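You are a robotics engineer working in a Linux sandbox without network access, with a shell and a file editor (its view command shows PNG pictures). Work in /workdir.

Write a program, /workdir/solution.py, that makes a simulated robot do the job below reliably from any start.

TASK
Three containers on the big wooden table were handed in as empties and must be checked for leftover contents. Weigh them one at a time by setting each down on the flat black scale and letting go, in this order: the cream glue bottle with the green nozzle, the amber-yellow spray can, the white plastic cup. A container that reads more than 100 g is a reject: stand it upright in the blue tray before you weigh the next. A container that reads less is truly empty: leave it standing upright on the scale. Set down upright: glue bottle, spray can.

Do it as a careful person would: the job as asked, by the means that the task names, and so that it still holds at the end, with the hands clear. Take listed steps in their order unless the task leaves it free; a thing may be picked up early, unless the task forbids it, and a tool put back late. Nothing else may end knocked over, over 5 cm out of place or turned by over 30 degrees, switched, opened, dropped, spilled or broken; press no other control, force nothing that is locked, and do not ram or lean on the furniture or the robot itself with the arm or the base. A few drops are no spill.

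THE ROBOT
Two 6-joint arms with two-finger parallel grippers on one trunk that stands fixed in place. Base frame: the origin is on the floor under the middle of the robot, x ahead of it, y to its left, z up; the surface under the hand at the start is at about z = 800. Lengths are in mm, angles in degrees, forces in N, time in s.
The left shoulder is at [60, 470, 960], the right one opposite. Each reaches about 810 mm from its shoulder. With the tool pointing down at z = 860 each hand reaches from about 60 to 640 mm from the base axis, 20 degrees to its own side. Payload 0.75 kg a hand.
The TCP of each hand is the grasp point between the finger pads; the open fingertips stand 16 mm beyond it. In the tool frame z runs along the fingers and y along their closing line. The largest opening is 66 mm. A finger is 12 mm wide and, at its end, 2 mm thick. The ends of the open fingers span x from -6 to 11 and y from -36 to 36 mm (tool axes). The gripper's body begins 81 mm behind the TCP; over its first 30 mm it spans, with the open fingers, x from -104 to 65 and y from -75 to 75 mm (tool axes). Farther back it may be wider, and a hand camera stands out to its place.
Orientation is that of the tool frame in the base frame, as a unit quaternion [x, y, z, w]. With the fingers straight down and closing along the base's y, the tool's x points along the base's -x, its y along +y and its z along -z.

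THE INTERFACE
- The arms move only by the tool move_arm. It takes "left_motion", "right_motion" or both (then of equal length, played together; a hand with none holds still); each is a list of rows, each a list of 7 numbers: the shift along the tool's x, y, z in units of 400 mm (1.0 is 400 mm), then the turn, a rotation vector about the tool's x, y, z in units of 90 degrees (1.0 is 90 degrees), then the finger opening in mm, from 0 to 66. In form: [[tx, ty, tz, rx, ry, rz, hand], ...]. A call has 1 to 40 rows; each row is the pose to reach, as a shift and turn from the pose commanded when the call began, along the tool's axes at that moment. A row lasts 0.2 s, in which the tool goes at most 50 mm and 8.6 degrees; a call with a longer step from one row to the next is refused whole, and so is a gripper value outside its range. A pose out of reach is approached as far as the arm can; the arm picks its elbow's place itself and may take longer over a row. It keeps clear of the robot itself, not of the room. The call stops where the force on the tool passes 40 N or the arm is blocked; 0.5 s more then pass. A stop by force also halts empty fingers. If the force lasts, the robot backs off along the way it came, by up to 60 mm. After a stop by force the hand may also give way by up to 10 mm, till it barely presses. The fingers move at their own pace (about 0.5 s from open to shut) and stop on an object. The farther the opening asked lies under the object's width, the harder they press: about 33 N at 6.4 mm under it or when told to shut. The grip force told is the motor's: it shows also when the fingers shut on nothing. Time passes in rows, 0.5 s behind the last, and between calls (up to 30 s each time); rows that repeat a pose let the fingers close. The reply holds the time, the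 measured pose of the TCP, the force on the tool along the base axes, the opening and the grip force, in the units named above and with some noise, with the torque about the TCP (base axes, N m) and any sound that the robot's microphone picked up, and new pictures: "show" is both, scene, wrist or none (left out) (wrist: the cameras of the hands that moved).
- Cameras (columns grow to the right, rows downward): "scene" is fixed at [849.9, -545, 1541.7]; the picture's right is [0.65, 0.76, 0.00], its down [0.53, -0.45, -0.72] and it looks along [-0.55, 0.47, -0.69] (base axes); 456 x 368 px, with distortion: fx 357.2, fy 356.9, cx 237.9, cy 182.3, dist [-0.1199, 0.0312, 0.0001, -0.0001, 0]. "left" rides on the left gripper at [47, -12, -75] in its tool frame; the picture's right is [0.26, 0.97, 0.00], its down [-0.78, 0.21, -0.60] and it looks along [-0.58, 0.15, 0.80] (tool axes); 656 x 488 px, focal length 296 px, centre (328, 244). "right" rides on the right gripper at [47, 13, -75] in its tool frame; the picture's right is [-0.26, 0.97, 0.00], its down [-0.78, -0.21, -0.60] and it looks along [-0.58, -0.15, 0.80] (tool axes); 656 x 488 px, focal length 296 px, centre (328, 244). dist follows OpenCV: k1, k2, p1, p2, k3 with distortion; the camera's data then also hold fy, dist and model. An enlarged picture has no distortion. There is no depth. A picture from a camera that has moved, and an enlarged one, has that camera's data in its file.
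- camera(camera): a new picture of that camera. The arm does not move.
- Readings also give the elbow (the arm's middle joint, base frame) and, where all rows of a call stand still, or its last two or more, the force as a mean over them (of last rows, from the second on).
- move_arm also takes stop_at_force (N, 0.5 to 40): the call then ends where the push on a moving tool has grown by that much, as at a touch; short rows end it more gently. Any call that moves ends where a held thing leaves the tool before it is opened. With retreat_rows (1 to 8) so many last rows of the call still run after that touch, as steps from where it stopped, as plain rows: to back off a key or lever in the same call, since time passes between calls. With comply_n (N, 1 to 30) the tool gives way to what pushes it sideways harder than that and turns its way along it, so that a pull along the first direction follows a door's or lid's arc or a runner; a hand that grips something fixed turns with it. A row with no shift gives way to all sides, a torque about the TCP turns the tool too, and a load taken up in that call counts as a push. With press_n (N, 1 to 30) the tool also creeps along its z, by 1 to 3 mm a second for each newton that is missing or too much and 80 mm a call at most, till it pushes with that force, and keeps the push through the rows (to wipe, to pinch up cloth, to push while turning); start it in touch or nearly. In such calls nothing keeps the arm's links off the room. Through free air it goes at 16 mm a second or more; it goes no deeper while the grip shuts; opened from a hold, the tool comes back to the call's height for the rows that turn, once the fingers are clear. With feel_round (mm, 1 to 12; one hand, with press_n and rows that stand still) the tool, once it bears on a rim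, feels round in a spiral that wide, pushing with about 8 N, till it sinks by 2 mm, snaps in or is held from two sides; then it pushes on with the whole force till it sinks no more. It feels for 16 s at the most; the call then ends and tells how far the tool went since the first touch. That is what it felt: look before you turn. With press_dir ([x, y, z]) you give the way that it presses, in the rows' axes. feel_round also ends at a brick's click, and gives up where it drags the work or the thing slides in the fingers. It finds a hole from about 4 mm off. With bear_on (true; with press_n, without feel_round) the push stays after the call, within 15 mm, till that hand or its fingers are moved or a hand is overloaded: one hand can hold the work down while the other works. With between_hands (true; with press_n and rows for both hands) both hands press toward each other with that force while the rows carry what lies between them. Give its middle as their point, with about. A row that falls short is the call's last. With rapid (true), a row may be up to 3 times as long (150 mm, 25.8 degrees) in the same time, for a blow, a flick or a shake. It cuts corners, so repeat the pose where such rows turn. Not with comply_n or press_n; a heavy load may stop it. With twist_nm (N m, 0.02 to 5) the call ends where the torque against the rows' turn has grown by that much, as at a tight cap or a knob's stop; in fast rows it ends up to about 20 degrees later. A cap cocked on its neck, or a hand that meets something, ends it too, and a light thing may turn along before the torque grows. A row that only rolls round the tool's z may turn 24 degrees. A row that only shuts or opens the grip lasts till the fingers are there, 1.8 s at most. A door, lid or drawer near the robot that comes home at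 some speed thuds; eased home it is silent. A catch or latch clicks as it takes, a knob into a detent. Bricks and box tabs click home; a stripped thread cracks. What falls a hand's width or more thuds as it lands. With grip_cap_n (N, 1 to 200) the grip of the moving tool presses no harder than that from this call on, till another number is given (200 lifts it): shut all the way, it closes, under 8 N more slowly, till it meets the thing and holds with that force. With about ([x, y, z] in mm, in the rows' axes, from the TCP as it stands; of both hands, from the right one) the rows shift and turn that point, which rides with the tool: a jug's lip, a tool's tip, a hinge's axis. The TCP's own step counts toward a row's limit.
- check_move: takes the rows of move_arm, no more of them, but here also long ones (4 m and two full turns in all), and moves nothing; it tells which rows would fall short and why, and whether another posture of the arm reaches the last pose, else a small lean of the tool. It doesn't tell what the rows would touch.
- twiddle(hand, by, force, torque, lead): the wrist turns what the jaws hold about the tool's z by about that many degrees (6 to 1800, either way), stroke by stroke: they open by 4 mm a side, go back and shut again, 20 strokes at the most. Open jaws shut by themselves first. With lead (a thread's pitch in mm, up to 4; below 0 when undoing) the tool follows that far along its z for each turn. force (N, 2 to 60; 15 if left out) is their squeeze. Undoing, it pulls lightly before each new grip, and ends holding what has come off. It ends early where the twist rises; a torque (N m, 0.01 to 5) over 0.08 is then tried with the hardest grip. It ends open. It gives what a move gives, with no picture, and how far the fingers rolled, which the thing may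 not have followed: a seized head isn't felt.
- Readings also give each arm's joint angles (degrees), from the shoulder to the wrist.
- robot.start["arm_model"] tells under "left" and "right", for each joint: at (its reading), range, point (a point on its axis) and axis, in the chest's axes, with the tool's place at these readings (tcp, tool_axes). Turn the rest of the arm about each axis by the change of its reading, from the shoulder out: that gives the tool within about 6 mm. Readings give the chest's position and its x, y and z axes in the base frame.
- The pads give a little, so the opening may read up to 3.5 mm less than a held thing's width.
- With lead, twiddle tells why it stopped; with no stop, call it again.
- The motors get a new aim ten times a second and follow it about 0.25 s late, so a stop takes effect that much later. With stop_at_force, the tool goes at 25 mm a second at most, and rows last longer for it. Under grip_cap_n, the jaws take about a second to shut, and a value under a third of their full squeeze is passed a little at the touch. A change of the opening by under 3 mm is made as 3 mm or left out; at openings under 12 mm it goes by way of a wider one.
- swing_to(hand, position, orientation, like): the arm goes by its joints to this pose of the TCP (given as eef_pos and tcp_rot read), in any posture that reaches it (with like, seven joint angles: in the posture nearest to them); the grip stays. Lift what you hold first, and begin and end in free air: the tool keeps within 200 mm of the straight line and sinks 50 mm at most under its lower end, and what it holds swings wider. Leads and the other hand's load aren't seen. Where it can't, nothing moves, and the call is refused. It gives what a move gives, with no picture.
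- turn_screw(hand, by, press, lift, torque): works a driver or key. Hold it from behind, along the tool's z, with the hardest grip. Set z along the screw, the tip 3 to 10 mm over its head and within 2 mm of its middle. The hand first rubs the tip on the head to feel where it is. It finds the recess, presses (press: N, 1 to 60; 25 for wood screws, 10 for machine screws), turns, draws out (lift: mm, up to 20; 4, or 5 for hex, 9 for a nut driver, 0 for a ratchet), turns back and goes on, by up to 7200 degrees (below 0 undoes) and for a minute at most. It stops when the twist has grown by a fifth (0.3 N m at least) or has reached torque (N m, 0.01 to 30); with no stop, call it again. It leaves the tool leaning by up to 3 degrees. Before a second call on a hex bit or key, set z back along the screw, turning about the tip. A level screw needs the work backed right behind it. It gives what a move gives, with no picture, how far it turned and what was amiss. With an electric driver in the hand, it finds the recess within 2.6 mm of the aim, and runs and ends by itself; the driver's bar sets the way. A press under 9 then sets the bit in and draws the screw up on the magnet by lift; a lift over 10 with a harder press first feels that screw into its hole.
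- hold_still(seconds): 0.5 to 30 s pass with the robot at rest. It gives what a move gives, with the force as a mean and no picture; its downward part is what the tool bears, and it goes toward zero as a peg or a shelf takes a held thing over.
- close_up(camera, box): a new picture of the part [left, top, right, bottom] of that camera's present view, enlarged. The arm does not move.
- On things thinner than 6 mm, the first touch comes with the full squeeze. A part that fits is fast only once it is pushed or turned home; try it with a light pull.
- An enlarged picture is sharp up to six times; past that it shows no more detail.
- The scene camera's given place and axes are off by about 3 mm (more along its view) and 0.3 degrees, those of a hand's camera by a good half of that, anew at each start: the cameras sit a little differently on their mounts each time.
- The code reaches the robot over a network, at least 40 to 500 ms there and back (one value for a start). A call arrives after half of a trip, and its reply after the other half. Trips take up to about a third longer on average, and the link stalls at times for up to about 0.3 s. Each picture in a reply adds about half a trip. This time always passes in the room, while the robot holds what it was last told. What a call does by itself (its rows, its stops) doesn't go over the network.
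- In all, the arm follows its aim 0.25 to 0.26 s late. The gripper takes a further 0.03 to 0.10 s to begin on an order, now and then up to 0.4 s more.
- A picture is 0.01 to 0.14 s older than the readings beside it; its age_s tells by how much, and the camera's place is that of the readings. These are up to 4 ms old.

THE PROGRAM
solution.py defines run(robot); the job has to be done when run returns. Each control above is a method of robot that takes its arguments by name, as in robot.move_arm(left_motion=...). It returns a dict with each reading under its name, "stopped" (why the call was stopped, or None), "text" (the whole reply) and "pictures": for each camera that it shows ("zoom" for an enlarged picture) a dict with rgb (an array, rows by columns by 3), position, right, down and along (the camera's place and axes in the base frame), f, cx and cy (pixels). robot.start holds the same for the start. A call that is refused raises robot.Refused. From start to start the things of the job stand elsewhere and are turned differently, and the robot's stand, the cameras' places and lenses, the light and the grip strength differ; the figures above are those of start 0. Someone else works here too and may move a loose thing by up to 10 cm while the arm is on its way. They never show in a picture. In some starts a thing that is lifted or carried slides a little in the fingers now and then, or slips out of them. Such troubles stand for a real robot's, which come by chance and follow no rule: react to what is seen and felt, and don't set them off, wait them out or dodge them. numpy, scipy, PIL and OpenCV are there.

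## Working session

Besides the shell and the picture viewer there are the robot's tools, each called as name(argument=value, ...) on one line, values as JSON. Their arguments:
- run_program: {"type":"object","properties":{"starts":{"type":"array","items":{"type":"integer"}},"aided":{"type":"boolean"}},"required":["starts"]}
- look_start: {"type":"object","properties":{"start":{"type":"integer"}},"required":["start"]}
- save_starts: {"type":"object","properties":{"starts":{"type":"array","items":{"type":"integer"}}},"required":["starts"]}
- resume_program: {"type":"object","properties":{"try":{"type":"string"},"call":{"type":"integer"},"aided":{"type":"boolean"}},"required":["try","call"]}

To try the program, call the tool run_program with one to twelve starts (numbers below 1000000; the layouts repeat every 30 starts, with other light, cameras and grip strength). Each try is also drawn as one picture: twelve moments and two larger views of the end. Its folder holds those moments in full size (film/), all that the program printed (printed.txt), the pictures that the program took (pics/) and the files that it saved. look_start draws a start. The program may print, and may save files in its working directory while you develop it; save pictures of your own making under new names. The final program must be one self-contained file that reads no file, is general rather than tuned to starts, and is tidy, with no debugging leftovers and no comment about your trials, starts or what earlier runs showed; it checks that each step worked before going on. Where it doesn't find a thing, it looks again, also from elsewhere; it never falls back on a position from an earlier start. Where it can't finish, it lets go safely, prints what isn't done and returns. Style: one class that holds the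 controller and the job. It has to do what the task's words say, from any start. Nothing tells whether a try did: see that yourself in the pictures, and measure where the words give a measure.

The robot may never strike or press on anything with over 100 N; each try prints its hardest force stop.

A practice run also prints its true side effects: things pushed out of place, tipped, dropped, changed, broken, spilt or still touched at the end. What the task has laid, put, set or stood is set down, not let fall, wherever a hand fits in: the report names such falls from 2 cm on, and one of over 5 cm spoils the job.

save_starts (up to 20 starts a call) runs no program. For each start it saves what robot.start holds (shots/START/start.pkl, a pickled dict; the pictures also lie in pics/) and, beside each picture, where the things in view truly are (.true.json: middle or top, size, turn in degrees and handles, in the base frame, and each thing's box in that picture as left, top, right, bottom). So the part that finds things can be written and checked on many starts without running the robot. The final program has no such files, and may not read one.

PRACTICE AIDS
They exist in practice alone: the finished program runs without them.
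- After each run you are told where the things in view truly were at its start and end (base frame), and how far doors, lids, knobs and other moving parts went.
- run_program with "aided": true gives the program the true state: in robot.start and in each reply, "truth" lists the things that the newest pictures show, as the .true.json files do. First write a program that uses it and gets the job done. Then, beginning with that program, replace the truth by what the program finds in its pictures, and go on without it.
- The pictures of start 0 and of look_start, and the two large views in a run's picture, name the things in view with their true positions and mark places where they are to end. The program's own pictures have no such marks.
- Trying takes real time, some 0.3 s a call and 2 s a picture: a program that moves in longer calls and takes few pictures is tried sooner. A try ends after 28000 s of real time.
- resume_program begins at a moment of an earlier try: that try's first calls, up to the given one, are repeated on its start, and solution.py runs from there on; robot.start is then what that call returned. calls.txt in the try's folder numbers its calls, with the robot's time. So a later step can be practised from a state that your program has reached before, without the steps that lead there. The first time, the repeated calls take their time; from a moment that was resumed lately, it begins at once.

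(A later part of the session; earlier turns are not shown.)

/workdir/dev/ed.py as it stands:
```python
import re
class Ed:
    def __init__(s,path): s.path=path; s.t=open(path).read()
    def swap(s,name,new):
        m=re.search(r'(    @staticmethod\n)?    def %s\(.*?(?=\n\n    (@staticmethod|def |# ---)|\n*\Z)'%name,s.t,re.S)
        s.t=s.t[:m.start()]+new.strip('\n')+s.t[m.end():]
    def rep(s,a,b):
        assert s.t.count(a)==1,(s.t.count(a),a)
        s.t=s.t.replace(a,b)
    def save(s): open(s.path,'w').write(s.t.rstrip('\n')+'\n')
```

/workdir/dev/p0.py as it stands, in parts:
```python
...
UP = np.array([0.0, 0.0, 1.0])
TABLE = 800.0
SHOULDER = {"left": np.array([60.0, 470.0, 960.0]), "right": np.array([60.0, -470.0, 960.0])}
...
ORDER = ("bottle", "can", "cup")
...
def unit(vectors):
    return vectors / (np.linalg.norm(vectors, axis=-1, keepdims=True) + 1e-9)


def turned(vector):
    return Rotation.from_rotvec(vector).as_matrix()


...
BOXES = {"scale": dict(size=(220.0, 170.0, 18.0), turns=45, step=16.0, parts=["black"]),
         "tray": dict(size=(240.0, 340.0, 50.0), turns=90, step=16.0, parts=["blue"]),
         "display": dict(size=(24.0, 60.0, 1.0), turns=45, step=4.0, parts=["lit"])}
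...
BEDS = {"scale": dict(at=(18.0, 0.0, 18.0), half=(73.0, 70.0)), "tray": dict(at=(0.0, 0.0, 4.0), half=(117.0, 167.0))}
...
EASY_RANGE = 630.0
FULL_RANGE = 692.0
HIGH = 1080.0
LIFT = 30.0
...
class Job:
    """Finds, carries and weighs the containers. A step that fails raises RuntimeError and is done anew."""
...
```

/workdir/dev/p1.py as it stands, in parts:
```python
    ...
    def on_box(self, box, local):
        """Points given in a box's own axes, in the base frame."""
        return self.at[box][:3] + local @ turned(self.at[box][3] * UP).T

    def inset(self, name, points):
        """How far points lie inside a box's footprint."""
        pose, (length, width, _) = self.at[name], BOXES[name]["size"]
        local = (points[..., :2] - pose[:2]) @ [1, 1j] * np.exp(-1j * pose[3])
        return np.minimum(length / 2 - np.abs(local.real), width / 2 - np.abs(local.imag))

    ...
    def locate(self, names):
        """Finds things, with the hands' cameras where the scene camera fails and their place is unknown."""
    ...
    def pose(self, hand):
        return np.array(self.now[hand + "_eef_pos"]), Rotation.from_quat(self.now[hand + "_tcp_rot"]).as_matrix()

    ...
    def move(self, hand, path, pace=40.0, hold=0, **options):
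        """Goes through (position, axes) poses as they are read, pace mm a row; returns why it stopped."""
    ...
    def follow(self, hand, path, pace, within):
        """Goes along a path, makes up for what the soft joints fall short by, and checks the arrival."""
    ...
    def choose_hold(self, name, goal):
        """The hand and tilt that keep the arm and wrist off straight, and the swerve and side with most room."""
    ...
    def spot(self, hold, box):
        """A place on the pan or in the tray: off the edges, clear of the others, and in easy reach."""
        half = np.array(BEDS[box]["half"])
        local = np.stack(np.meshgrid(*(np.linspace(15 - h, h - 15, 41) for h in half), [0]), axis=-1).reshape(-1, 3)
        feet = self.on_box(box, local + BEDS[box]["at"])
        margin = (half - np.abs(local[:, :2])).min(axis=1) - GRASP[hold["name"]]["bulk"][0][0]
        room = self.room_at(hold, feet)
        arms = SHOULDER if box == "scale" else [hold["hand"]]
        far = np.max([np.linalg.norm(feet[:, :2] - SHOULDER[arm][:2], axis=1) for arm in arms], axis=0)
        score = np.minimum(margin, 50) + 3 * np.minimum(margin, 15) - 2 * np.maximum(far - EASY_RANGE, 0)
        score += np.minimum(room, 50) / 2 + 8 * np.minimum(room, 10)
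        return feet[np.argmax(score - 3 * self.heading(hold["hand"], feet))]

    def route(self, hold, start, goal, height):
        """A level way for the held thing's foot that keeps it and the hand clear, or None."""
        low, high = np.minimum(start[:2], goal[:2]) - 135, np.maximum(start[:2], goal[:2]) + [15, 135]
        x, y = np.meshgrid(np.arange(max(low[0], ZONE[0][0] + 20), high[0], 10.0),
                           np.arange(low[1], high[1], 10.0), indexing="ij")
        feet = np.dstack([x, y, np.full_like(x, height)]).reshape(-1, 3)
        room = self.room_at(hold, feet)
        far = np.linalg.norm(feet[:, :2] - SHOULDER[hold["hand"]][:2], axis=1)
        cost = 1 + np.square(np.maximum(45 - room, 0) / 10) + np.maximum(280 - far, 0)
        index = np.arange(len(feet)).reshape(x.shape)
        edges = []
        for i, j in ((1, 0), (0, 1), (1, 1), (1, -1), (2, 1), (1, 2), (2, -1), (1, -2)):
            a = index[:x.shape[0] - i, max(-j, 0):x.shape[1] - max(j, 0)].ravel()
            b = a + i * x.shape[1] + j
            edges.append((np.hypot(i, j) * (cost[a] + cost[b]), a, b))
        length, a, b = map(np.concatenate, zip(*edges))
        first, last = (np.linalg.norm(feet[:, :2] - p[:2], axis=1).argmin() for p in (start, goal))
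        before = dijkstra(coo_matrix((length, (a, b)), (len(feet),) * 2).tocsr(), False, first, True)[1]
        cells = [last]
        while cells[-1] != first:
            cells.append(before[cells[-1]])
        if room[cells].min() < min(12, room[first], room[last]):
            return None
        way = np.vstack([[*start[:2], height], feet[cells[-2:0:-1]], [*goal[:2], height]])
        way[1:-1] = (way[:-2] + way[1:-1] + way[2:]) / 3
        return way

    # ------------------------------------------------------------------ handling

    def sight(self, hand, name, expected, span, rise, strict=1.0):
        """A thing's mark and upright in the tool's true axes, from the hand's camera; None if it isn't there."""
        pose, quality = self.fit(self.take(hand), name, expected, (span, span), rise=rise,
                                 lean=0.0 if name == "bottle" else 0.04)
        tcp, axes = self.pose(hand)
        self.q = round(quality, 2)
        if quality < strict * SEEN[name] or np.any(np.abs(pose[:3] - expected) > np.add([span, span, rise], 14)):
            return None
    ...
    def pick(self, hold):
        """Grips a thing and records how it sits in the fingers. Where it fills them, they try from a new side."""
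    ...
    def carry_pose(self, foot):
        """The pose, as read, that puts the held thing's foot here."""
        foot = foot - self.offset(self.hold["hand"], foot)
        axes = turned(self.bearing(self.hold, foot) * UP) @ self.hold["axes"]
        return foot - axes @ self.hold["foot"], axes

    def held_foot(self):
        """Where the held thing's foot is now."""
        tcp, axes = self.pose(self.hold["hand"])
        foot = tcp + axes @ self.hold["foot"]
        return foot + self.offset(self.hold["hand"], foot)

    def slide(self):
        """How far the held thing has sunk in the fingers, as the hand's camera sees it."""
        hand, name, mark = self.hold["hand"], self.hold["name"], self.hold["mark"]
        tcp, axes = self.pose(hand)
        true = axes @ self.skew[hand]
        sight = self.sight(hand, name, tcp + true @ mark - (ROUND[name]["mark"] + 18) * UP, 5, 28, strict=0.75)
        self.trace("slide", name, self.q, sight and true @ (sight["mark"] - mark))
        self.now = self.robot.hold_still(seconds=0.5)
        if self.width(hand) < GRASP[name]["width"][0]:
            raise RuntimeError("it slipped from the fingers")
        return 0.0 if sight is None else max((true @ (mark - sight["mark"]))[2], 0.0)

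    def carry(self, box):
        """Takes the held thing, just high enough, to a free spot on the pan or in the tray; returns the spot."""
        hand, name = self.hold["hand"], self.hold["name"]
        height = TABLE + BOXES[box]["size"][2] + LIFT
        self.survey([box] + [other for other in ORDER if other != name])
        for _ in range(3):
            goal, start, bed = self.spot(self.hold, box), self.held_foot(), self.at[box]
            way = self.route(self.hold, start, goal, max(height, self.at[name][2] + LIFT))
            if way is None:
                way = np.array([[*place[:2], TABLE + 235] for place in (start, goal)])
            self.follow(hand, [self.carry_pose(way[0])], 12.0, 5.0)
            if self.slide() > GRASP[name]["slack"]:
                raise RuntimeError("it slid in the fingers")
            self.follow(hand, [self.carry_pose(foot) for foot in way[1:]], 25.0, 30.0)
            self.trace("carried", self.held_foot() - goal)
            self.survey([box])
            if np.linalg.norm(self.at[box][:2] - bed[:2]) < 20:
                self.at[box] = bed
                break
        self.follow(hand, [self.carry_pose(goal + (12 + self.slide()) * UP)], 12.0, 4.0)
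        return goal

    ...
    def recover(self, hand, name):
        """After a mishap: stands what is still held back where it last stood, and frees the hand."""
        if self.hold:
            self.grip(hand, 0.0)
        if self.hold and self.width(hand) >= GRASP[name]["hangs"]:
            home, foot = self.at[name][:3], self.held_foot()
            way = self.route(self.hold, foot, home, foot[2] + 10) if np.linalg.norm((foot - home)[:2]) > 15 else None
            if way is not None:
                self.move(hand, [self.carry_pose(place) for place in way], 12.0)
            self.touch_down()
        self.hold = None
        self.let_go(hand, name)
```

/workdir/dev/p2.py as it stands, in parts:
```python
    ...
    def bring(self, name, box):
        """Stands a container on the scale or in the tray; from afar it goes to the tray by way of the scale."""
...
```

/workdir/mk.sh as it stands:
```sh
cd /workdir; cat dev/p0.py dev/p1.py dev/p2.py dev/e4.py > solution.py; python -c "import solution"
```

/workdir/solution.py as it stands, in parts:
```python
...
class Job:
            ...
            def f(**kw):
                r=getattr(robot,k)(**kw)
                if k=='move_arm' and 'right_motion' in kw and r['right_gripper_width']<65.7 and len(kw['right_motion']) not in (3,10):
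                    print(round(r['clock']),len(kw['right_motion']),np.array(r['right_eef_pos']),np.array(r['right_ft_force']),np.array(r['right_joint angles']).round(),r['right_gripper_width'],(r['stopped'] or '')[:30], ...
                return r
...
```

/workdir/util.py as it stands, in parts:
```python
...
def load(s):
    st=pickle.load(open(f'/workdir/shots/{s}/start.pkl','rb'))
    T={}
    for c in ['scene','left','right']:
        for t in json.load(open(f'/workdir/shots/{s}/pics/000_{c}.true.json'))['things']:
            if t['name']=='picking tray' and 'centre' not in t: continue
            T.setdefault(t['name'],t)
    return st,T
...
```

```bash
cd /workdir && python - <<'EOF'
import sys; sys.path.insert(0,'dev')
from ed import Ed
e=Ed('dev/p1.py')
e.rep('''    def route(self, hold, start, goal, height):
        """A level way for the held thing's foot that keeps it and the hand clear, or None."""
''','''    def cruise(self, places):
        """These places at the height where a carried foot clears the scale and, nearer to it, the tray's rim."""
        low, high = BOXES["scale"]["size"][2], BOXES["tray"]["size"][2]
        heights = TABLE + LIFT + np.clip(high + (self.inset("tray", places) + 65) / 2, low, high)
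        return np.column_stack([places[:, :2], heights])

    def route(self, hold, start, goal):
        """A low way for the held thing's foot that keeps it and the hand clear, or None."""
''')
e.rep('feet = np.dstack([x, y, np.full_like(x, height)]).reshape(-1, 3)','feet = self.cruise(np.column_stack([x.ravel(), y.ravel()]))')
e.rep('way = np.vstack([[*start[:2], height], feet[cells[-2:0:-1]], [*goal[:2], height]])','way = self.cruise(np.vstack([start, feet[cells[-2:0:-1]], goal]))')
e.rep('''        height = TABLE + BOXES[box]["size"][2] + LIFT
''','')
e.rep('way = self.route(self.hold, start, goal, max(height, self.at[name][2] + LIFT))','way = self.route(self.hold, start, goal)')
e.rep('self.follow(hand, [self.carry_pose(way[0])], 12.0, 5.0)','self.follow(hand, [self.carry_pose(way[0])], 12.0, 9.0)')
e.rep('self.route(self.hold, foot, home, foot[2] + 10) if','self.route(self.hold, foot, home) if')
e.rep('[self.carry_pose(place) for place in way], 12.0)','[self.carry_pose(place + 15 * UP) for place in way], 12.0)')
e.save()
EOF
(cat dev/p0.py dev/p1.py dev/p2.py dev/e9.py; echo "PLAN=[('bottle',(503,62)),('can',(510,70))]"; echo FULL_RANGE=800; echo ATTEMPTS=3) > solution.py
```

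```text
(no output)
```

run_program(starts=[24,54], aided=true)

```text
start 24: the program ran to its end; ended at 338 s after 226 calls; force stops 5, the hardest at 40 N; side effects: none; picture: runs/024_start24/film.png
truly, at the start (base frame, mm): glue bottle middle [369.0, 291.0, 902.0], turned -28.0 degrees; parts scale pan top [518.0, 75.0, 818.0], turned -90.0 degrees; picking tray top [450.0, -250.0, 804.0], turned -90.0 degrees; lacquer spray can middle [544.0, 222.0, 888.0], turned 179.0 degrees; mixing cup middle [348.0, 10.0, 840.0], turned -90.0 degrees; lacquer spray can nozzle middle [544.0, 222.0, 985.0], slid to -0.0 (shut 0.0, open 5.0); parts scale tare button middle [414.0, 20.0, 819.0], slid to -0.0 (shut 0.0, open 2.0); parts scale middle [500.0, 75.0, 809.0], turned -90.0 degrees; picking tray middle [450.0, -250.0, 825.0], turned -90.0 degrees
truly, at the end (base frame, mm): glue bottle middle [499.0, -333.0, 906.0], turned -89.0 degrees; parts scale pan top [518.0, 75.0, 818.0], turned -90.0 degrees; picking tray top [450.0, -250.0, 804.0], turned -90.0 degrees; lacquer spray can middle [525.0, 75.0, 906.0], turned 169.0 degrees; mixing cup middle [348.0, 10.0, 840.0], turned -90.0 degrees; picking tray middle [450.0, -250.0, 825.0], turned -90.0 degrees; lacquer spray can nozzle middle [525.0, 75.0, 1003.0], slid to -0.0 (shut 0.0, open 5.0)
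truly, parts that move: lacquer spray can nozzle slides from 0 (shut) to 5 (open) mm: -0 at the start, -0 to -0 on the way, -0 at the end; parts scale tare button slides from 0 (shut) to 2 (open) mm: -0 at the start, -0 to -0 on the way, -0 at the end; cordless driver direction switch slides from 0 (shut) to 12 (open) mm: 0 at the start, 0 to 0 on the way, 0 at the end; doweled stile left dowel slides from 0 (shut) to 14 (open) mm: 0 at the start, 0 to 0 on the way, 0 at the end; cordless driver switch slides from 0 (shut) to 12 (open) mm: 0 at the start, 0 to 0 on the way, 0 at the end
bottle: stopped in row 3 (right hand): the force on the tool passed its limit at 40 N (the readings are from after the stop); the commanded pose is now the measured one
bottle: stopped in row 3 (right hand): the force on the tool passed its limit at 40 N (the readings are from after the stop); the commanded pose is now the measured one
can: stopped in row 1 (right hand): the force on the tool passed its limit at 40 N (the readings are from after the stop); the commanded pose is now the measured one
can: stopped in row 1 (right hand): the force on the tool passed its limit at 40 N (the readings are from after the stop); the commanded pose is now the measured one
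can: stopped in row 1 (right hand): the force on the tool passed its limit at 40 N (the readings are from after the stop); the commanded pose is now the measured one
the can did not get to the tray

start 54: the program ran to its end; ended at 159 s after 107 calls; force stops 3, the hardest at 40 N; side effects: none; picture: runs/024_start54/film.png
truly, at the start (base frame, mm): glue bottle middle [369.0, 291.0, 902.0], turned -28.0 degrees; parts scale pan top [518.0, 75.0, 818.0], turned -90.0 degrees; picking tray top [450.0, -250.0, 804.0], turned -90.0 degrees; lacquer spray can middle [544.0, 222.0, 888.0], turned 179.0 degrees; mixing cup middle [348.0, 10.0, 840.0], turned -90.0 degrees; lacquer spray can nozzle middle [544.0, 222.0, 985.0], slid to -0.0 (shut 0.0, open 5.0); parts scale tare button middle [414.0, 20.0, 819.0], slid to -0.0 (shut 0.0, open 2.0); parts scale middle [500.0, 75.0, 809.0], turned -90.0 degrees; picking tray middle [450.0, -250.0, 825.0], turned -90.0 degrees
truly, at the end (base frame, mm): glue bottle middle [508.0, 66.0, 920.0], turned -39.0 degrees; parts scale pan top [518.0, 75.0, 818.0], turned -90.0 degrees; picking tray top [450.0, -250.0, 804.0], turned -90.0 degrees; lacquer spray can middle [544.0, 222.0, 888.0], turned 179.0 degrees; mixing cup middle [348.0, 10.0, 840.0], turned -90.0 degrees; lacquer spray can nozzle middle [544.0, 222.0, 985.0], slid to -0.0 (shut 0.0, open 5.0); picking tray middle [450.0, -250.0, 825.0], turned -90.0 degrees
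truly, parts that move: lacquer spray can nozzle slides from 0 (shut) to 5 (open) mm: -0 at the start, -0 to -0 on the way, -0 at the end; parts scale tare button slides from 0 (shut) to 2 (open) mm: -0 at the start, -0 to -0 on the way, -0 at the end
bottle: stopped in row 1 (right hand): the force on the tool passed its limit at 40 N (the readings are from after the stop); the commanded pose is now the measured one
bottle: stopped in row 3 (right hand): the force on the tool passed its limit at 40 N (the readings are from after the stop); the commanded pose is now the measured one
bottle: stopped in row 3 (right hand): the force on the tool passed its limit at 40 N (the readings are from after the stop); the commanded pose is now the measured one
the bottle did not get to the tray
```

```bash
cd /workdir && for s in 24 54; do echo == $s; cut -c1-110 runs/024_start$s/out.txt | grep -v -E "^(grip|down)"; done
```

```text
== 24
hand left scale
in 45 0
bottle far 697.7951677350017
hand right tray
in 60 0
65 2 [ 507.   84. 1008.] [ -8. -13. -11.] [51. 41.  0. 55. -1. 25.  1.] 26.9 
66 1 [ 506.   86. 1009.] [ 8. 12. -4.] [51. 41.  0. 55.  0. 24. -1.] 26.9 
67 1 [ 507.   85. 1010.] [11. 15. -8.] [51. 41.  0. 55. -0. 24.  0.] 26.9 
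70 36 [ 509.   76. 1000.] [-16. -20.  -7.] [50. 41.  0. 57.  1. 24. -1.] 26.9 stopped in row 3 (right hand):
trouble stopped in row 3 (right hand): the force on the tool passed 
hand right tray
in 59 0
103 2 [ 498.   78. 1004.] [ 1.  1. -7.] [51. 39.  0. 60.  0. 23. -2.] 27.3 
104 2 [ 500.   79. 1013.] [ -0.   0. -12.] [51. 39.  0. 58. -0. 24. -2.] 27.3 
107 37 [ 501.   66. 1000.] [-13. -14.  -7.] [50. 38.  0. 62.  0. 23. -2.] 27.3 stopped in row 3 (right hand):
trouble stopped in row 3 (right hand): the force on the tool passed 
hand right tray
in 58 0
139 2 [ 499.   70. 1009.] [ -4.  -4. -12.] [51. 38.  0. 60.  0. 25. -3.] 27.3 
140 2 [ 500.   70. 1015.] [ 9. 12. -9.] [51. 38.  0. 60.  1. 25. -4.] 27.3 
141 1 [ 502.   69. 1026.] [14. 15. -6.] [51. 37.  0. 60. -0. 24. -3.] 27.3 
151 36 [ 499. -308. 1070.] [15.  9. -4.] [ 30.  -7.   0. 115. -57.  28.  69.] 26.9 
156 7 [ 496. -308. 1005.] [ 1. -2.  3.] [ 31.  -2.   0. 123. -87.  26. 102.] 27.3 
157 2 [ 496. -307.  986.] [-5. -4. -1.] [ 31.   1.   0. 124. -88.  26. 102.] 27.3 
hand left scale
in 43 0
can far 704.8124854521437
hand right tray
in 56 0
244 2 [506.  76. 963.] [ 10.  13. -15.] [51. 43.  0. 59.  1. 23. -4.] 64.0 
245 1 [507.  74. 962.] [-5. -8. -3.] [50. 43.  0. 59.  0. 23. -3.] 64.0 stopped in row 1 (right hand):
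trouble stopped in row 1 (right hand): the force on the tool passed 
hand right tray
in 56 0
280 2 [508.  81. 953.] [10. 14. -8.] [51. 45.  0. 57.  2. 24. -4.] 63.6 
281 2 [510.  81. 959.] [  5.   7. -15.] [51. 45.  0. 56. -0. 24. -3.] 63.6 
283 2 [511.  81. 962.] [ 20.  25. -15.] [51. 45.  0. 56. -0. 25. -3.] 63.6 
284 1 [512.  80. 962.] [-5. -5. -3.] [51. 45.  0. 56.  0. 25. -3.] 63.6 stopped in row 1 (right hand):
trouble stopped in row 1 (right hand): the force on the tool passed 
hand right tray
in 57 0
321 2 [513.  85. 962.] [ 15.  18. -10.] [51. 46.  0. 55. -0. 23. -3.] 63.6 
322 1 [514.  85. 961.] [5. 5. 2.] [51. 46.  0. 55. -1. 23. -3.] 63.6 stopped in row 1 (right hand):
trouble stopped in row 1 (right hand): the force on the tool passed 
== 54
hand left scale
in 45 0
bottle far 691.26900127054
hand right tray
in 59 0
61 2 [ 507.   80. 1004.] [ 4.  3. -6.] [51. 41.  0. 56. -1. 25.  0.] 26.0 
62 2 [ 505.   82. 1007.] [ -1.   0. -12.] [51. 41.  0. 55.  1. 26. -2.] 26.0 
63 1 [ 507.   82. 1008.] [  7.   9. -13.] [51. 41.  0. 55. -0. 26. -1.] 26.0 
64 1 [ 507.   81. 1008.] [4. 6. 2.] [51. 41.  0. 55.  1. 26. -2.] 26.0 stopped in row 1 (right hand):
trouble stopped in row 1 (right hand): the force on the tool passed 
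hand right tray
in 59 0
95 2 [ 504.   80. 1008.] [-4. -5. -8.] [51. 40.  0. 57. -1. 25. -1.] 27.2 
96 1 [ 503.   81. 1009.] [18. 26. -3.] [51. 40.  0. 57.  0. 24. -2.] 27.2 
97 1 [ 503.   81. 1009.] [24. 30. -6.] [51. 40.  0. 57.  1. 24. -3.] 27.2 
98 1 [ 502.   80. 1005.] [-4. -3. -6.] [51. 40.  0. 58.  1. 24. -3.] 27.2 
101 38 [500.  68. 990.] [-16. -20.  -6.] [51. 39.  0. 62. -0. 23. -2.] 27.2 stopped in row 3 (right hand):
trouble stopped in row 3 (right hand): the force on the tool passed 
104 6 [ 502.   78. 1033.] [-17. -20.  -8.] [51. 39.  0. 56. -0. 27. -2.] 27.2 
hand right tray
in 59 0
136 2 [ 502.   83. 1011.] [ -8.  -9. -10.] [51. 40.  0. 56.  1. 25. -3.] 26.6 
139 38 [504.  69. 989.] [-16. -19.  -7.] [50. 40.  0. 61. -0. 23. -2.] 26.4 stopped in row 3 (right hand):
trouble stopped in row 3 (right hand): the force on the tool passed 
142 6 [ 502.   80. 1031.] [-17. -20.  -9.] [51. 39.  0. 55. -0. 27. -2.] 26.4 
```

```bash
cd /workdir && python - <<'EOF'
from util import *
import collections
c=collections.defaultdict(list)
for s in range(30):
    st,T=load(s); c[tuple(np.round(T['parts scale']['centre'][:2]).astype(int).tolist())].append(s)
print(dict(c))
EOF
cat > dev/e10.py <<'EOF'

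    def trace(self,tag,*a): pass

def run(robot):
    np.set_printoptions(precision=0,suppress=True,linewidth=200)
    J=Job(robot); f=open('out.txt','w')
    J.bring('bottle','scale'); J.locate([*BEDS,*ORDER])
    hold=J.choose_hold('bottle',J.on_box('tray',BEDS['tray']['at'])); print(hold['tilt'],J.at['bottle'],file=f)
    J.pick(hold); h='right'
    J.move(h,[(J.pose(h)[0]+50*UP,J.pose(h)[1])],5.0)
    p0,axes=J.pose(h); u=unit((p0-SHOULDER[h])*[1,1,0]); r0=(p0-SHOULDER[h])@u
    def to(r,pace):
        p=p0+(r-r0)*u; return J.move(h,[(p,axes)],pace)
    for r in (680,695,710,725):
        for pace in (2.0,5.0,12.0):
            s1=to(r,2.5) or to(r,2.5); j=J.now['right_joint angles'][3]; f1=np.array(J.now['right_ft_force'])@u; rr=(J.pose(h)[0]-SHOULDER[h])@u; z=J.pose(h)[0][2]
            s2=to(r-30,pace)
            print(r,pace,'out',bool(s1),round(rr),round(z),round(j),round(f1),'in',bool(s2),round(np.array(J.now['right_ft_force'])@u),file=f)
    f.close()
EOF
cat dev/p0.py dev/p1.py dev/p2.py dev/e10.py > solution.py
```

```text
{(450, 25): [0, 15, 20, 23], (400, 75): [1, 19], (450, -25): [2, 3, 4, 8, 9, 11, 17, 29], (450, 75): [5, 6, 14], (500, 75): [7, 21, 24], (500, 25): [10, 12, 16, 18, 22, 25, 26, 27, 28], (400, -25): [13]}
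```

run_program(starts=[24,54], aided=true)

```text
start 24: the program ran to its end; ended at 164 s after 77 calls; force stops 0; side effects: glue bottle is still touched; picture: runs/025_start24/film.png
truly, at the start (base frame, mm): glue bottle middle [369.0, 291.0, 902.0], turned -28.0 degrees; parts scale pan top [518.0, 75.0, 818.0], turned -90.0 degrees; picking tray top [450.0, -250.0, 804.0], turned -90.0 degrees; lacquer spray can middle [544.0, 222.0, 888.0], turned 179.0 degrees; mixing cup middle [348.0, 10.0, 840.0], turned -90.0 degrees; lacquer spray can nozzle middle [544.0, 222.0, 985.0], slid to -0.0 (shut 0.0, open 5.0); parts scale tare button middle [414.0, 20.0, 819.0], slid to -0.0 (shut 0.0, open 2.0); parts scale middle [500.0, 75.0, 809.0], turned -90.0 degrees; picking tray middle [450.0, -250.0, 825.0], turned -90.0 degrees
truly, at the end (base frame, mm): glue bottle middle [495.0, 55.0, 921.0], turned -44.0 degrees; parts scale pan top [518.0, 75.0, 818.0], turned -90.0 degrees; picking tray top [450.0, -250.0, 804.0], turned -90.0 degrees; lacquer spray can middle [544.0, 222.0, 888.0], turned 179.0 degrees; mixing cup middle [348.0, 10.0, 840.0], turned -90.0 degrees; lacquer spray can nozzle middle [544.0, 222.0, 985.0], slid to -0.0 (shut 0.0, open 5.0); parts scale middle [500.0, 75.0, 809.0], turned -90.0 degrees; poplar keystone middle [650.0, -150.0, 815.0], turned -85.0 degrees; picking tray middle [450.0, -250.0, 825.0], turned -90.0 degrees; walnut test board middle [780.0, -160.0, 811.0], turned -87.0 degrees; sander battery pack middle [834.0, -177.0, 880.0], turned 10.0 degrees
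truly, parts that move: lacquer spray can nozzle slides from 0 (shut) to 5 (open) mm: -0 at the start, -0 to -0 on the way, -0 at the end; parts scale tare button slides from 0 (shut) to 2 (open) mm: -0 at the start, -0 to -0 on the way, -0 at the end

start 54: the program ran to its end; ended at 159 s after 76 calls; force stops 0; side effects: glue bottle is still touched; picture: runs/025_start54/film.png
truly, at the start (base frame, mm): glue bottle middle [369.0, 291.0, 902.0], turned -28.0 degrees; parts scale pan top [518.0, 75.0, 818.0], turned -90.0 degrees; picking tray top [450.0, -250.0, 804.0], turned -90.0 degrees; lacquer spray can middle [544.0, 222.0, 888.0], turned 179.0 degrees; mixing cup middle [348.0, 10.0, 840.0], turned -90.0 degrees; lacquer spray can nozzle middle [544.0, 222.0, 985.0], slid to -0.0 (shut 0.0, open 5.0); parts scale tare button middle [414.0, 20.0, 819.0], slid to -0.0 (shut 0.0, open 2.0); parts scale middle [500.0, 75.0, 809.0], turned -90.0 degrees; picking tray middle [450.0, -250.0, 825.0], turned -90.0 degrees
truly, at the end (base frame, mm): glue bottle middle [495.0, 54.0, 921.0], turned -44.0 degrees; parts scale pan top [518.0, 75.0, 818.0], turned -90.0 degrees; picking tray top [450.0, -250.0, 804.0], turned -90.0 degrees; lacquer spray can middle [544.0, 222.0, 888.0], turned 179.0 degrees; mixing cup middle [348.0, 10.0, 840.0], turned -90.0 degrees; lacquer spray can nozzle middle [544.0, 222.0, 985.0], slid to -0.0 (shut 0.0, open 5.0); parts scale middle [500.0, 75.0, 809.0], turned -90.0 degrees; parts scale tare button middle [414.0, 20.0, 819.0], slid to -0.0 (shut 0.0, open 2.0); poplar keystone middle [650.0, -150.0, 815.0], turned -85.0 degrees; picking tray middle [450.0, -250.0, 825.0], turned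 -90.0 degrees; walnut test board middle [780.0, -160.0, 811.0], turned -87.0 degrees; sander battery pack middle [834.0, -177.0, 880.0], turned 10.0 degrees
truly, parts that move: lacquer spray can nozzle slides from 0 (shut) to 5 (open) mm: -0 at the start, -0 to -0 on the way, -0 at the end; parts scale tare button slides from 0 (shut) to 2 (open) mm: -0 at the start, -0 to -0 on the way, -0 at the end
```

```bash
cd /workdir && paste runs/025_start24/out.txt runs/025_start54/out.txt
```

```text
59 [501.  55. 818.   0.]	57 [490.  50. 818.   0.]
680 2.0 out False 679 1009 66 29 in False 25	680 2.0 out False 680 1010 64 30 in False 27
680 5.0 out False 679 1010 66 -24 in False 25	680 5.0 out False 680 1012 63 -25 in False 26
680 12.0 out False 680 1010 66 -23 in False 25	680 12.0 out False 680 1012 64 -19 in False 26
695 2.0 out False 695 1010 60 -26 in False 26	695 2.0 out False 695 1013 57 -21 in False 27
695 5.0 out False 695 1010 60 -12 in False 25	695 5.0 out False 695 1011 57 -27 in False 28
695 12.0 out False 695 1009 60 -24 in False 26	695 12.0 out False 695 1012 57 -23 in False 27
710 2.0 out False 711 1009 53 -29 in False 28	710 2.0 out False 710 1010 50 -28 in False 28
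710 5.0 out False 711 1008 53 -27 in False 28	710 5.0 out False 711 1012 49 -19 in False 29
710 12.0 out False 710 1014 53 0 in False 24	710 12.0 out False 710 1013 50 -16 in False 28
725 2.0 out False 725 1009 45 -31 in False 30	725 2.0 out False 726 1012 40 -21 in False 31
725 5.0 out False 725 1010 45 -20 in False 30	725 5.0 out False 725 1012 40 -26 in False 30
725 12.0 out False 724 1010 44 -20 in False 28	725 12.0 out False 725 1016 40 -2 in False 30
```

```bash
cd /workdir && cat > dev/e10.py <<'EOF'

    def trace(self,tag,*a): pass

def run(robot):
    np.set_printoptions(precision=0,suppress=True,linewidth=200)
    J=Job(robot); f=open('out.txt','w')
    J.bring('bottle','scale'); J.locate([*BEDS,*ORDER])
    hold=J.choose_hold('bottle',J.on_box('tray',BEDS['tray']['at'])); print(hold['tilt'],J.at['bottle'],file=f)
    J.pick(hold); h='right'
    J.move(h,[(J.pose(h)[0]+60*UP,J.pose(h)[1])],5.0)
    p0,axes=J.pose(h); u=unit((p0-SHOULDER[h])*[1,1,0]); r0=(p0-SHOULDER[h])@u; v=np.cross(UP,u)
    def to(r,pace,lat=0,up=0):
        p=p0+(r-r0)*u+lat*v+up*UP; return J.move(h,[(p,turned(lat/r*UP)@axes)],pace)
    for r in (690,715):
      for lat,up in ((0,0),(0,18),(-18,0),(18,0),(-18,18),(0,-12)):
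        out=[]
        for pace in (3.0,6.0,12.0):
            s1=to(r,3) or to(r,3); j=J.now['right_joint angles'][3]
            s2=to(r-36,pace,lat,up); F=np.array(J.now['right_ft_force'])
            out.append(f"{'S' if s1 else '-'}{'S' if s2 else '-'} {F@u:3.0f} {F@v:3.0f} {F[2]:3.0f}")
        print(r,round(j),f'{lat:3} {up:3}',' | '.join(out),file=f)
    f.close()
EOF
cat dev/p0.py dev/p1.py dev/p2.py dev/e10.py > solution.py
```

```text
(no output)
```

run_program(starts=[24,54], aided=true)

```text
start 24: the program ran to its end; ended at 355 s after 148 calls; force stops 8, the hardest at 40 N; side effects: glue bottle is still touched; picture: runs/026_start24/film.png
truly, at the start (base frame, mm): glue bottle middle [369.0, 291.0, 902.0], turned -28.0 degrees; parts scale pan top [518.0, 75.0, 818.0], turned -90.0 degrees; picking tray top [450.0, -250.0, 804.0], turned -90.0 degrees; lacquer spray can middle [544.0, 222.0, 888.0], turned 179.0 degrees; mixing cup middle [348.0, 10.0, 840.0], turned -90.0 degrees; lacquer spray can nozzle middle [544.0, 222.0, 985.0], slid to -0.0 (shut 0.0, open 5.0); parts scale tare button middle [414.0, 20.0, 819.0], slid to -0.0 (shut 0.0, open 2.0); parts scale middle [500.0, 75.0, 809.0], turned -90.0 degrees; picking tray middle [450.0, -250.0, 825.0], turned -90.0 degrees
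truly, at the end (base frame, mm): glue bottle middle [485.0, 41.0, 922.0], turned -44.0 degrees; parts scale pan top [518.0, 75.0, 818.0], turned -90.0 degrees; picking tray top [450.0, -250.0, 804.0], turned -90.0 degrees; lacquer spray can middle [544.0, 222.0, 888.0], turned 179.0 degrees; mixing cup middle [348.0, 10.0, 840.0], turned -90.0 degrees; parts scale middle [500.0, 75.0, 809.0], turned -90.0 degrees; lacquer spray can nozzle middle [544.0, 222.0, 985.0], slid to -0.0 (shut 0.0, open 5.0); poplar keystone middle [650.0, -150.0, 815.0], turned -85.0 degrees; picking tray middle [450.0, -250.0, 825.0], turned -90.0 degrees; walnut test board middle [780.0, -160.0, 811.0], turned -87.0 degrees; sander battery pack middle [834.0, -177.0, 880.0], turned 10.0 degrees
truly, parts that move: lacquer spray can nozzle slides from 0 (shut) to 5 (open) mm: -0 at the start, -0 to -0 on the way, -0 at the end; parts scale tare button slides from 0 (shut) to 2 (open) mm: -0 at the start, -0 to -0 on the way, -0 at the end

start 54: the program ran to its end; ended at 345 s after 148 calls; force stops 7, the hardest at 40 N; side effects: glue bottle is still touched; picture: runs/026_start54/film.png
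truly, at the start (base frame, mm): glue bottle middle [369.0, 291.0, 902.0], turned -28.0 degrees; parts scale pan top [518.0, 75.0, 818.0], turned -90.0 degrees; picking tray top [450.0, -250.0, 804.0], turned -90.0 degrees; lacquer spray can middle [544.0, 222.0, 888.0], turned 179.0 degrees; mixing cup middle [348.0, 10.0, 840.0], turned -90.0 degrees; lacquer spray can nozzle middle [544.0, 222.0, 985.0], slid to -0.0 (shut 0.0, open 5.0); parts scale tare button middle [414.0, 20.0, 819.0], slid to -0.0 (shut 0.0, open 2.0); parts scale middle [500.0, 75.0, 809.0], turned -90.0 degrees; picking tray middle [450.0, -250.0, 825.0], turned -90.0 degrees
truly, at the end (base frame, mm): glue bottle middle [483.0, 43.0, 921.0], turned -44.0 degrees; parts scale pan top [518.0, 75.0, 818.0], turned -90.0 degrees; picking tray top [450.0, -250.0, 804.0], turned -90.0 degrees; lacquer spray can middle [544.0, 222.0, 888.0], turned 179.0 degrees; mixing cup middle [348.0, 10.0, 840.0], turned -90.0 degrees; parts scale middle [500.0, 75.0, 809.0], turned -90.0 degrees; lacquer spray can nozzle middle [544.0, 222.0, 985.0], slid to -0.0 (shut 0.0, open 5.0); parts scale tare button middle [414.0, 20.0, 819.0], slid to -0.0 (shut 0.0, open 2.0); poplar keystone middle [650.0, -150.0, 815.0], turned -85.0 degrees; picking tray middle [450.0, -250.0, 825.0], turned -90.0 degrees; walnut test board middle [780.0, -160.0, 811.0], turned -87.0 degrees; sander battery pack middle [834.0, -177.0, 880.0], turned 10.0 degrees
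truly, parts that move: lacquer spray can nozzle slides from 0 (shut) to 5 (open) mm: -0 at the start, -0 to -0 on the way, -0 at the end; parts scale tare button slides from 0 (shut) to 2 (open) mm: -0 at the start, -0 to -0 on the way, -0 at the end
```

```bash
cd /workdir && cat runs/026_start24/out.txt runs/026_start54/out.txt
```

```text
58 [498.  53. 818.   0.]
690 60   0   0 --  27   1  -3 | --  27   1  -4 | --  27   2  -4
690 60   0  18 --  27  -1  -4 | --  28   1  -4 | -S -21   0  -7
690 59 -18   0 --  27   1  -4 | --  27   0  -4 | --  27   0  -4
690 59  18   0 --  26   0  -7 | --  26   1  -4 | --  26   2  -5
690 60 -18  18 --  27   0  -4 | --  23   0  -6 | -S -25  -2  -6
690 60   0 -12 --  27   1  -3 | --  25   0  -4 | --  25   1  -3
715 47   0   0 --  30   1  -5 | --  30   0  -4 | --  30  -0  -4
715 47   0  18 -S -28   1  -7 | -S -27  -0  -8 | -S -28   1  -8
715 47 -18   0 --  37  -1  -6 | --  29   0  -4 | --  30   0  -4
715 46  18   0 --  30  -0  -5 | --  30  -0  -4 | --  31   1  -5
715 47 -18  18 -S -14   0  -2 | -S -29  -2  -7 | -S -27  -0  -8
715 46   0 -12 --  29   0  -2 | --  28  -0  -1 | --  28  -0  -2
57 [488.  48. 818.   0.]
690 58   0   0 --  28  -0  -4 | --  27   0  -5 | --  27   1  -4
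690 58   0  18 --  28   1  -3 | --  29  -0  -3 | -S -24  -1  -7
690 58 -18   0 --  27   2  -5 | --  28   1  -4 | --  28  -2  -4
690 58  18   0 --  29  -0  -4 | --  27  -0  -4 | --  27  -1  -5
690 58 -18  18 --  28   0  -3 | --  27   1  -3 | --  27   1  -3
690 58   0 -12 --  26   1  -2 | --  24   0  -2 | --  25   0  -2
715 45   0   0 --  31   1  -5 | --  30   1  -2 | --  30   1  -4
715 44   0  18 -S -30   1  -7 | -S -29  -0  -8 | -S -30  -1  -8
715 45 -18   0 --  31   0  -4 | --  23  -1  -7 | --  31  -0  -4
715 45  18   0 --  30  -1  -4 | --  29   0  -1 | --  31   0  -4
715 44 -18  18 -S  -6  -1  -2 | -S -30   0  -7 | -S -29  -1  -6
715 45   0 -12 --  30   1  -4 | --  26   0   0 | --  27   0  -1
```

```bash
cd /workdir && python - <<'EOF'
import sys; sys.path.insert(0,'dev')
from ed import Ed
e=Ed('dev/p1.py')
e.rep('''        way[1:-1] = (way[:-2] + way[1:-1] + way[2:]) / 3
        return way
''','''        way[1:-1] = (way[:-2] + way[1:-1] + way[2:]) / 3
        return self.ease(hold["hand"], way)

    @staticmethod
    def ease(hand, way):
        """The way in steps of a row. Far out they are short and level, as the joints' friction shows most there."""
        far = np.linalg.norm(way[:, :2] - SHOULDER[hand][:2], axis=1)
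        way[far > EASY_RANGE, 2] = way[far > EASY_RANGE - 20, 2].max(initial=0)
        pace = np.interp(far[1:], (EASY_RANGE - 30, EASY_RANGE + 20), (16, 5))
        rows = np.append(0, np.cumsum(np.linalg.norm(np.diff(way, axis=0), axis=1) / pace))
        return np.column_stack([np.interp(np.linspace(0, rows[-1], int(rows[-1]) + 2), rows, c) for c in way.T])
''')
e.rep('''    def slide(self):''','''    def lift(self, height):
        """Raises the held thing straight up until its foot is at this height."""
        hand = self.hold["hand"]
        axes = self.pose(hand)[1]
        for _ in range(4):
            short = height - self.held_foot()[2]
            if short < 4:
                break
            self.follow(hand, [(self.pose(hand)[0] + (short + 2) * UP, axes)], 12.0, np.inf)

    def slide(self):''')
e.rep('self.follow(hand, [self.carry_pose(way[0])], 12.0, 9.0)','self.lift(way[0, 2])\n            self.trace("lifted", self.held_foot() - way[0])')
e.save()
e=Ed('dev/p0.py'); e.rep('FULL_RANGE = 692.0','FULL_RANGE = 700.0'); e.save()
EOF
(cat dev/p0.py dev/p1.py dev/p2.py dev/e9.py; echo "PLAN=[('bottle',(510,70)),('can',(515,78))]"; echo FULL_RANGE=800; echo ATTEMPTS=2) > solution.py
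```

```text
(no output)
```

run_program(starts=[24,54], aided=true)

```text
start 24: the program ran to its end; ended at 262 s after 170 calls; force stops 3, the hardest at 40 N; side effects: none; picture: runs/027_start24/film.png
truly, at the start (base frame, mm): glue bottle middle [369.0, 291.0, 902.0], turned -28.0 degrees; parts scale pan top [518.0, 75.0, 818.0], turned -90.0 degrees; picking tray top [450.0, -250.0, 804.0], turned -90.0 degrees; lacquer spray can middle [544.0, 222.0, 888.0], turned 179.0 degrees; mixing cup middle [348.0, 10.0, 840.0], turned -90.0 degrees; lacquer spray can nozzle middle [544.0, 222.0, 985.0], slid to -0.0 (shut 0.0, open 5.0); parts scale tare button middle [414.0, 20.0, 819.0], slid to -0.0 (shut 0.0, open 2.0); parts scale middle [500.0, 75.0, 809.0], turned -90.0 degrees; picking tray middle [450.0, -250.0, 825.0], turned -90.0 degrees
truly, at the end (base frame, mm): glue bottle middle [499.0, -334.0, 906.0], turned -89.0 degrees; parts scale pan top [518.0, 75.0, 818.0], turned -90.0 degrees; picking tray top [450.0, -250.0, 804.0], turned -90.0 degrees; lacquer spray can middle [515.0, 80.0, 906.0], turned 171.0 degrees; mixing cup middle [348.0, 10.0, 840.0], turned -90.0 degrees; lacquer spray can nozzle middle [515.0, 80.0, 1003.0], slid to -0.0 (shut 0.0, open 5.0); picking tray middle [450.0, -250.0, 825.0], turned -90.0 degrees
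truly, parts that move: lacquer spray can nozzle slides from 0 (shut) to 5 (open) mm: -0 at the start, -0 to -0 on the way, -0 at the end; parts scale tare button slides from 0 (shut) to 2 (open) mm: -0 at the start, -0 to -0 on the way, -0 at the end; cordless driver direction switch slides from 0 (shut) to 12 (open) mm: 0 at the start, 0 to 0 on the way, 0 at the end; doweled stile left dowel slides from 0 (shut) to 14 (open) mm: 0 at the start, 0 to 0 on the way, 0 at the end; cordless driver switch slides from 0 (shut) to 12 (open) mm: 0 at the start, 0 to 0 on the way, 0 at the end
bottle: stopped in row 4 (right hand): the force on the tool passed its limit at 40 N (the readings are from after the stop); the commanded pose is now the measured one
can: stopped in row 4 (right hand): the force on the tool passed its limit at 40 N (the readings are from after the stop); the commanded pose is now the measured one
can: stopped in row 3 (right hand): the force on the tool passed its limit at 40 N (the readings are from after the stop); the commanded pose is now the measured one
the can did not get to the tray

start 54: the program ran to its end; ended at 121 s after 82 calls; force stops 2, the hardest at 40 N; side effects: none; picture: runs/027_start54/film.png
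truly, at the start (base frame, mm): glue bottle middle [369.0, 291.0, 902.0], turned -28.0 degrees; parts scale pan top [518.0, 75.0, 818.0], turned -90.0 degrees; picking tray top [450.0, -250.0, 804.0], turned -90.0 degrees; lacquer spray can middle [544.0, 222.0, 888.0], turned 179.0 degrees; mixing cup middle [348.0, 10.0, 840.0], turned -90.0 degrees; lacquer spray can nozzle middle [544.0, 222.0, 985.0], slid to -0.0 (shut 0.0, open 5.0); parts scale tare button middle [414.0, 20.0, 819.0], slid to -0.0 (shut 0.0, open 2.0); parts scale middle [500.0, 75.0, 809.0], turned -90.0 degrees; picking tray middle [450.0, -250.0, 825.0], turned -90.0 degrees
truly, at the end (base frame, mm): glue bottle middle [507.0, 67.0, 920.0], turned -32.0 degrees; parts scale pan top [518.0, 75.0, 818.0], turned -90.0 degrees; picking tray top [450.0, -250.0, 804.0], turned -90.0 degrees; lacquer spray can middle [544.0, 222.0, 888.0], turned 179.0 degrees; mixing cup middle [348.0, 10.0, 840.0], turned -90.0 degrees; lacquer spray can nozzle middle [544.0, 222.0, 985.0], slid to -0.0 (shut 0.0, open 5.0); picking tray middle [450.0, -250.0, 825.0], turned -90.0 degrees
truly, parts that move: lacquer spray can nozzle slides from 0 (shut) to 5 (open) mm: -0 at the start, -0 to -0 on the way, -0 at the end; parts scale tare button slides from 0 (shut) to 2 (open) mm: -0 at the start, -0 to -0 on the way, -0 at the end
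bottle: stopped in row 3 (right hand): the force on the tool passed its limit at 40 N (the readings are from after the stop); the commanded pose is now the measured one
bottle: stopped in row 3 (right hand): the force on the tool passed its limit at 40 N (the readings are from after the stop); the commanded pose is now the measured one
the bottle did not get to the tray
```

```bash
cd /workdir && for s in 24 54; do echo == $s; cut -c1-110 runs/027_start$s/out.txt | grep -v -E "^(grip|down)"; done
```

```text
== 24
hand left scale
in 45 0
bottle far 705.2867453718322
hand right tray
in 60 0
62 6 [ 510.   91. 1035.] [-16. -20. -10.] [51. 43.  0. 46. -0. 33. -0.] 26.9 
63 2 [ 511.   92. 1047.] [-14. -17. -10.] [51. 43.  0. 44. -0. 33. -0.] 26.9 
66 38 [ 511.   86. 1010.] [-14. -19.  -8.] [51. 44.  0. 50.  1. 30. -1.] 26.9 stopped in row 4 (right hand):
trouble stopped in row 4 (right hand): the force on the tool passed 
hand right tray
in 60 0
98 6 [ 498.   86. 1020.] [ -5.  -8. -11.] [52. 41.  0. 54. -1. 28. -1.] 26.9 
101 2 [ 500.   90. 1059.] [  2.   3. -12.] [52. 40.  0. 49. -1. 30. -1.] 26.9 
111 36 [ 495. -309. 1074.] [12. 10. -4.] [ 30.  -8.   0. 116. -62.  28.  75.] 26.9 
115 8 [ 494. -307. 1005.] [ 1. -0.  2.] [ 31.  -2.   0. 125. -93.  26. 109.] 26.9 
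116 2 [ 495. -307.  987.] [ 2. -1.  3.] [ 32.   1.   0. 125. -94.  26. 109.] 26.9 
hand left scale
in 43 0
can far 712.8292448970149
hand right tray
in 57 0
201 6 [503.  86. 961.] [  1.   1. -13.] [52. 45.  0. 54. -1. 28. -2.] 63.6 
203 4 [504.  87. 971.] [-4. -3. -3.] [52. 45.  0. 53. -1. 28. -2.] 63.6 stopped in row 4 (right hand):
trouble stopped in row 4 (right hand): the force on the tool passed 
hand right tray
in 57 0
240 6 [503.  88. 965.] [ -1.  -0. -12.] [52. 45.  0. 53. -1. 28. -2.] 63.6 
242 4 [504.  91. 980.] [ 14.  17. -17.] [52. 45.  0. 51. -1. 29. -2.] 63.6 
trouble stopped in row 3 (right hand): the force on the tool passed 
== 54
hand left scale
in 45 0
bottle far 703.2436364848382
hand right tray
in 60 0
60 6 [ 511.   87. 1028.] [-12. -16. -10.] [51. 43.  0. 48.  1. 31. -2.] 26.8 
62 1 [ 513.   88. 1047.] [ -4.  -5. -12.] [51. 43.  0. 46.  0. 32. -2.] 26.8 
65 38 [ 513.   84. 1026.] [-15. -18.  -9.] [51. 42.  0. 50.  1. 30. -2.] 26.8 stopped in row 3 (right hand):
trouble stopped in row 3 (right hand): the force on the tool passed 
hand right tray
in 60 0
98 6 [ 502.   85. 1021.] [ -5.  -8. -11.] [51. 41.  0. 53.  1. 28. -3.] 27.4 
101 2 [ 506.   87. 1050.] [ 7.  8. -9.] [51. 41.  0. 49. -0. 30. -2.] 27.4 
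103 38 [ 505.   84. 1041.] [-14. -19.  -9.] [51. 40.  0. 51.  0. 30. -3.] 27.4 stopped in row 3 (right hand):
trouble stopped in row 3 (right hand): the force on the tool passed 
```

```bash
cd /workdir && python - <<'EOF'
import sys; sys.path.insert(0,'dev')
from ed import Ed
e=Ed('dev/p1.py')
e.swap('ease','''
    @staticmethod
    def ease(hand, way):
        """The way in steps of a row each; they are short far out, where the shoulder barely bears the load."""
        far = np.linalg.norm(way[1:, :2] - SHOULDER[hand][:2], axis=1)
        pace = np.interp(far, (EASY_RANGE - 30, EASY_RANGE + 20), (16, 5))
        rows = np.append(0, np.cumsum(np.linalg.norm(np.diff(way, axis=0), axis=1) / pace))
        return np.column_stack([np.interp(np.linspace(0, rows[-1], int(rows[-1]) + 2), rows, c) for c in way.T])
''')
e.rep('''        score = np.minimum(margin, 50) + 3 * np.minimum(margin, 15) - 2 * np.maximum(far - EASY_RANGE, 0)
        score += np.minimum(room, 50) / 2 + 8 * np.minimum(room, 10)
''','''        score = (np.minimum(margin, 50) + 3 * np.minimum(margin, 15) + 10 * np.minimum(margin, 3)
                 + np.minimum(room, 50) / 2 + 8 * np.minimum(room, 10)
                 - 2 * np.maximum(far - EASY_RANGE, 0) - 3 * np.maximum(far - EASY_RANGE - 25, 0))
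''')
e.save()
e=Ed('dev/p0.py'); e.rep('FULL_RANGE = 700.0','FULL_RANGE = 688.0'); e.save()
EOF
(cat dev/p0.py dev/p1.py dev/p2.py dev/e9.py; echo "PLAN=[('bottle',(496,54)),('can',(515,78))]") > solution.py
```

```text
(no output)
```

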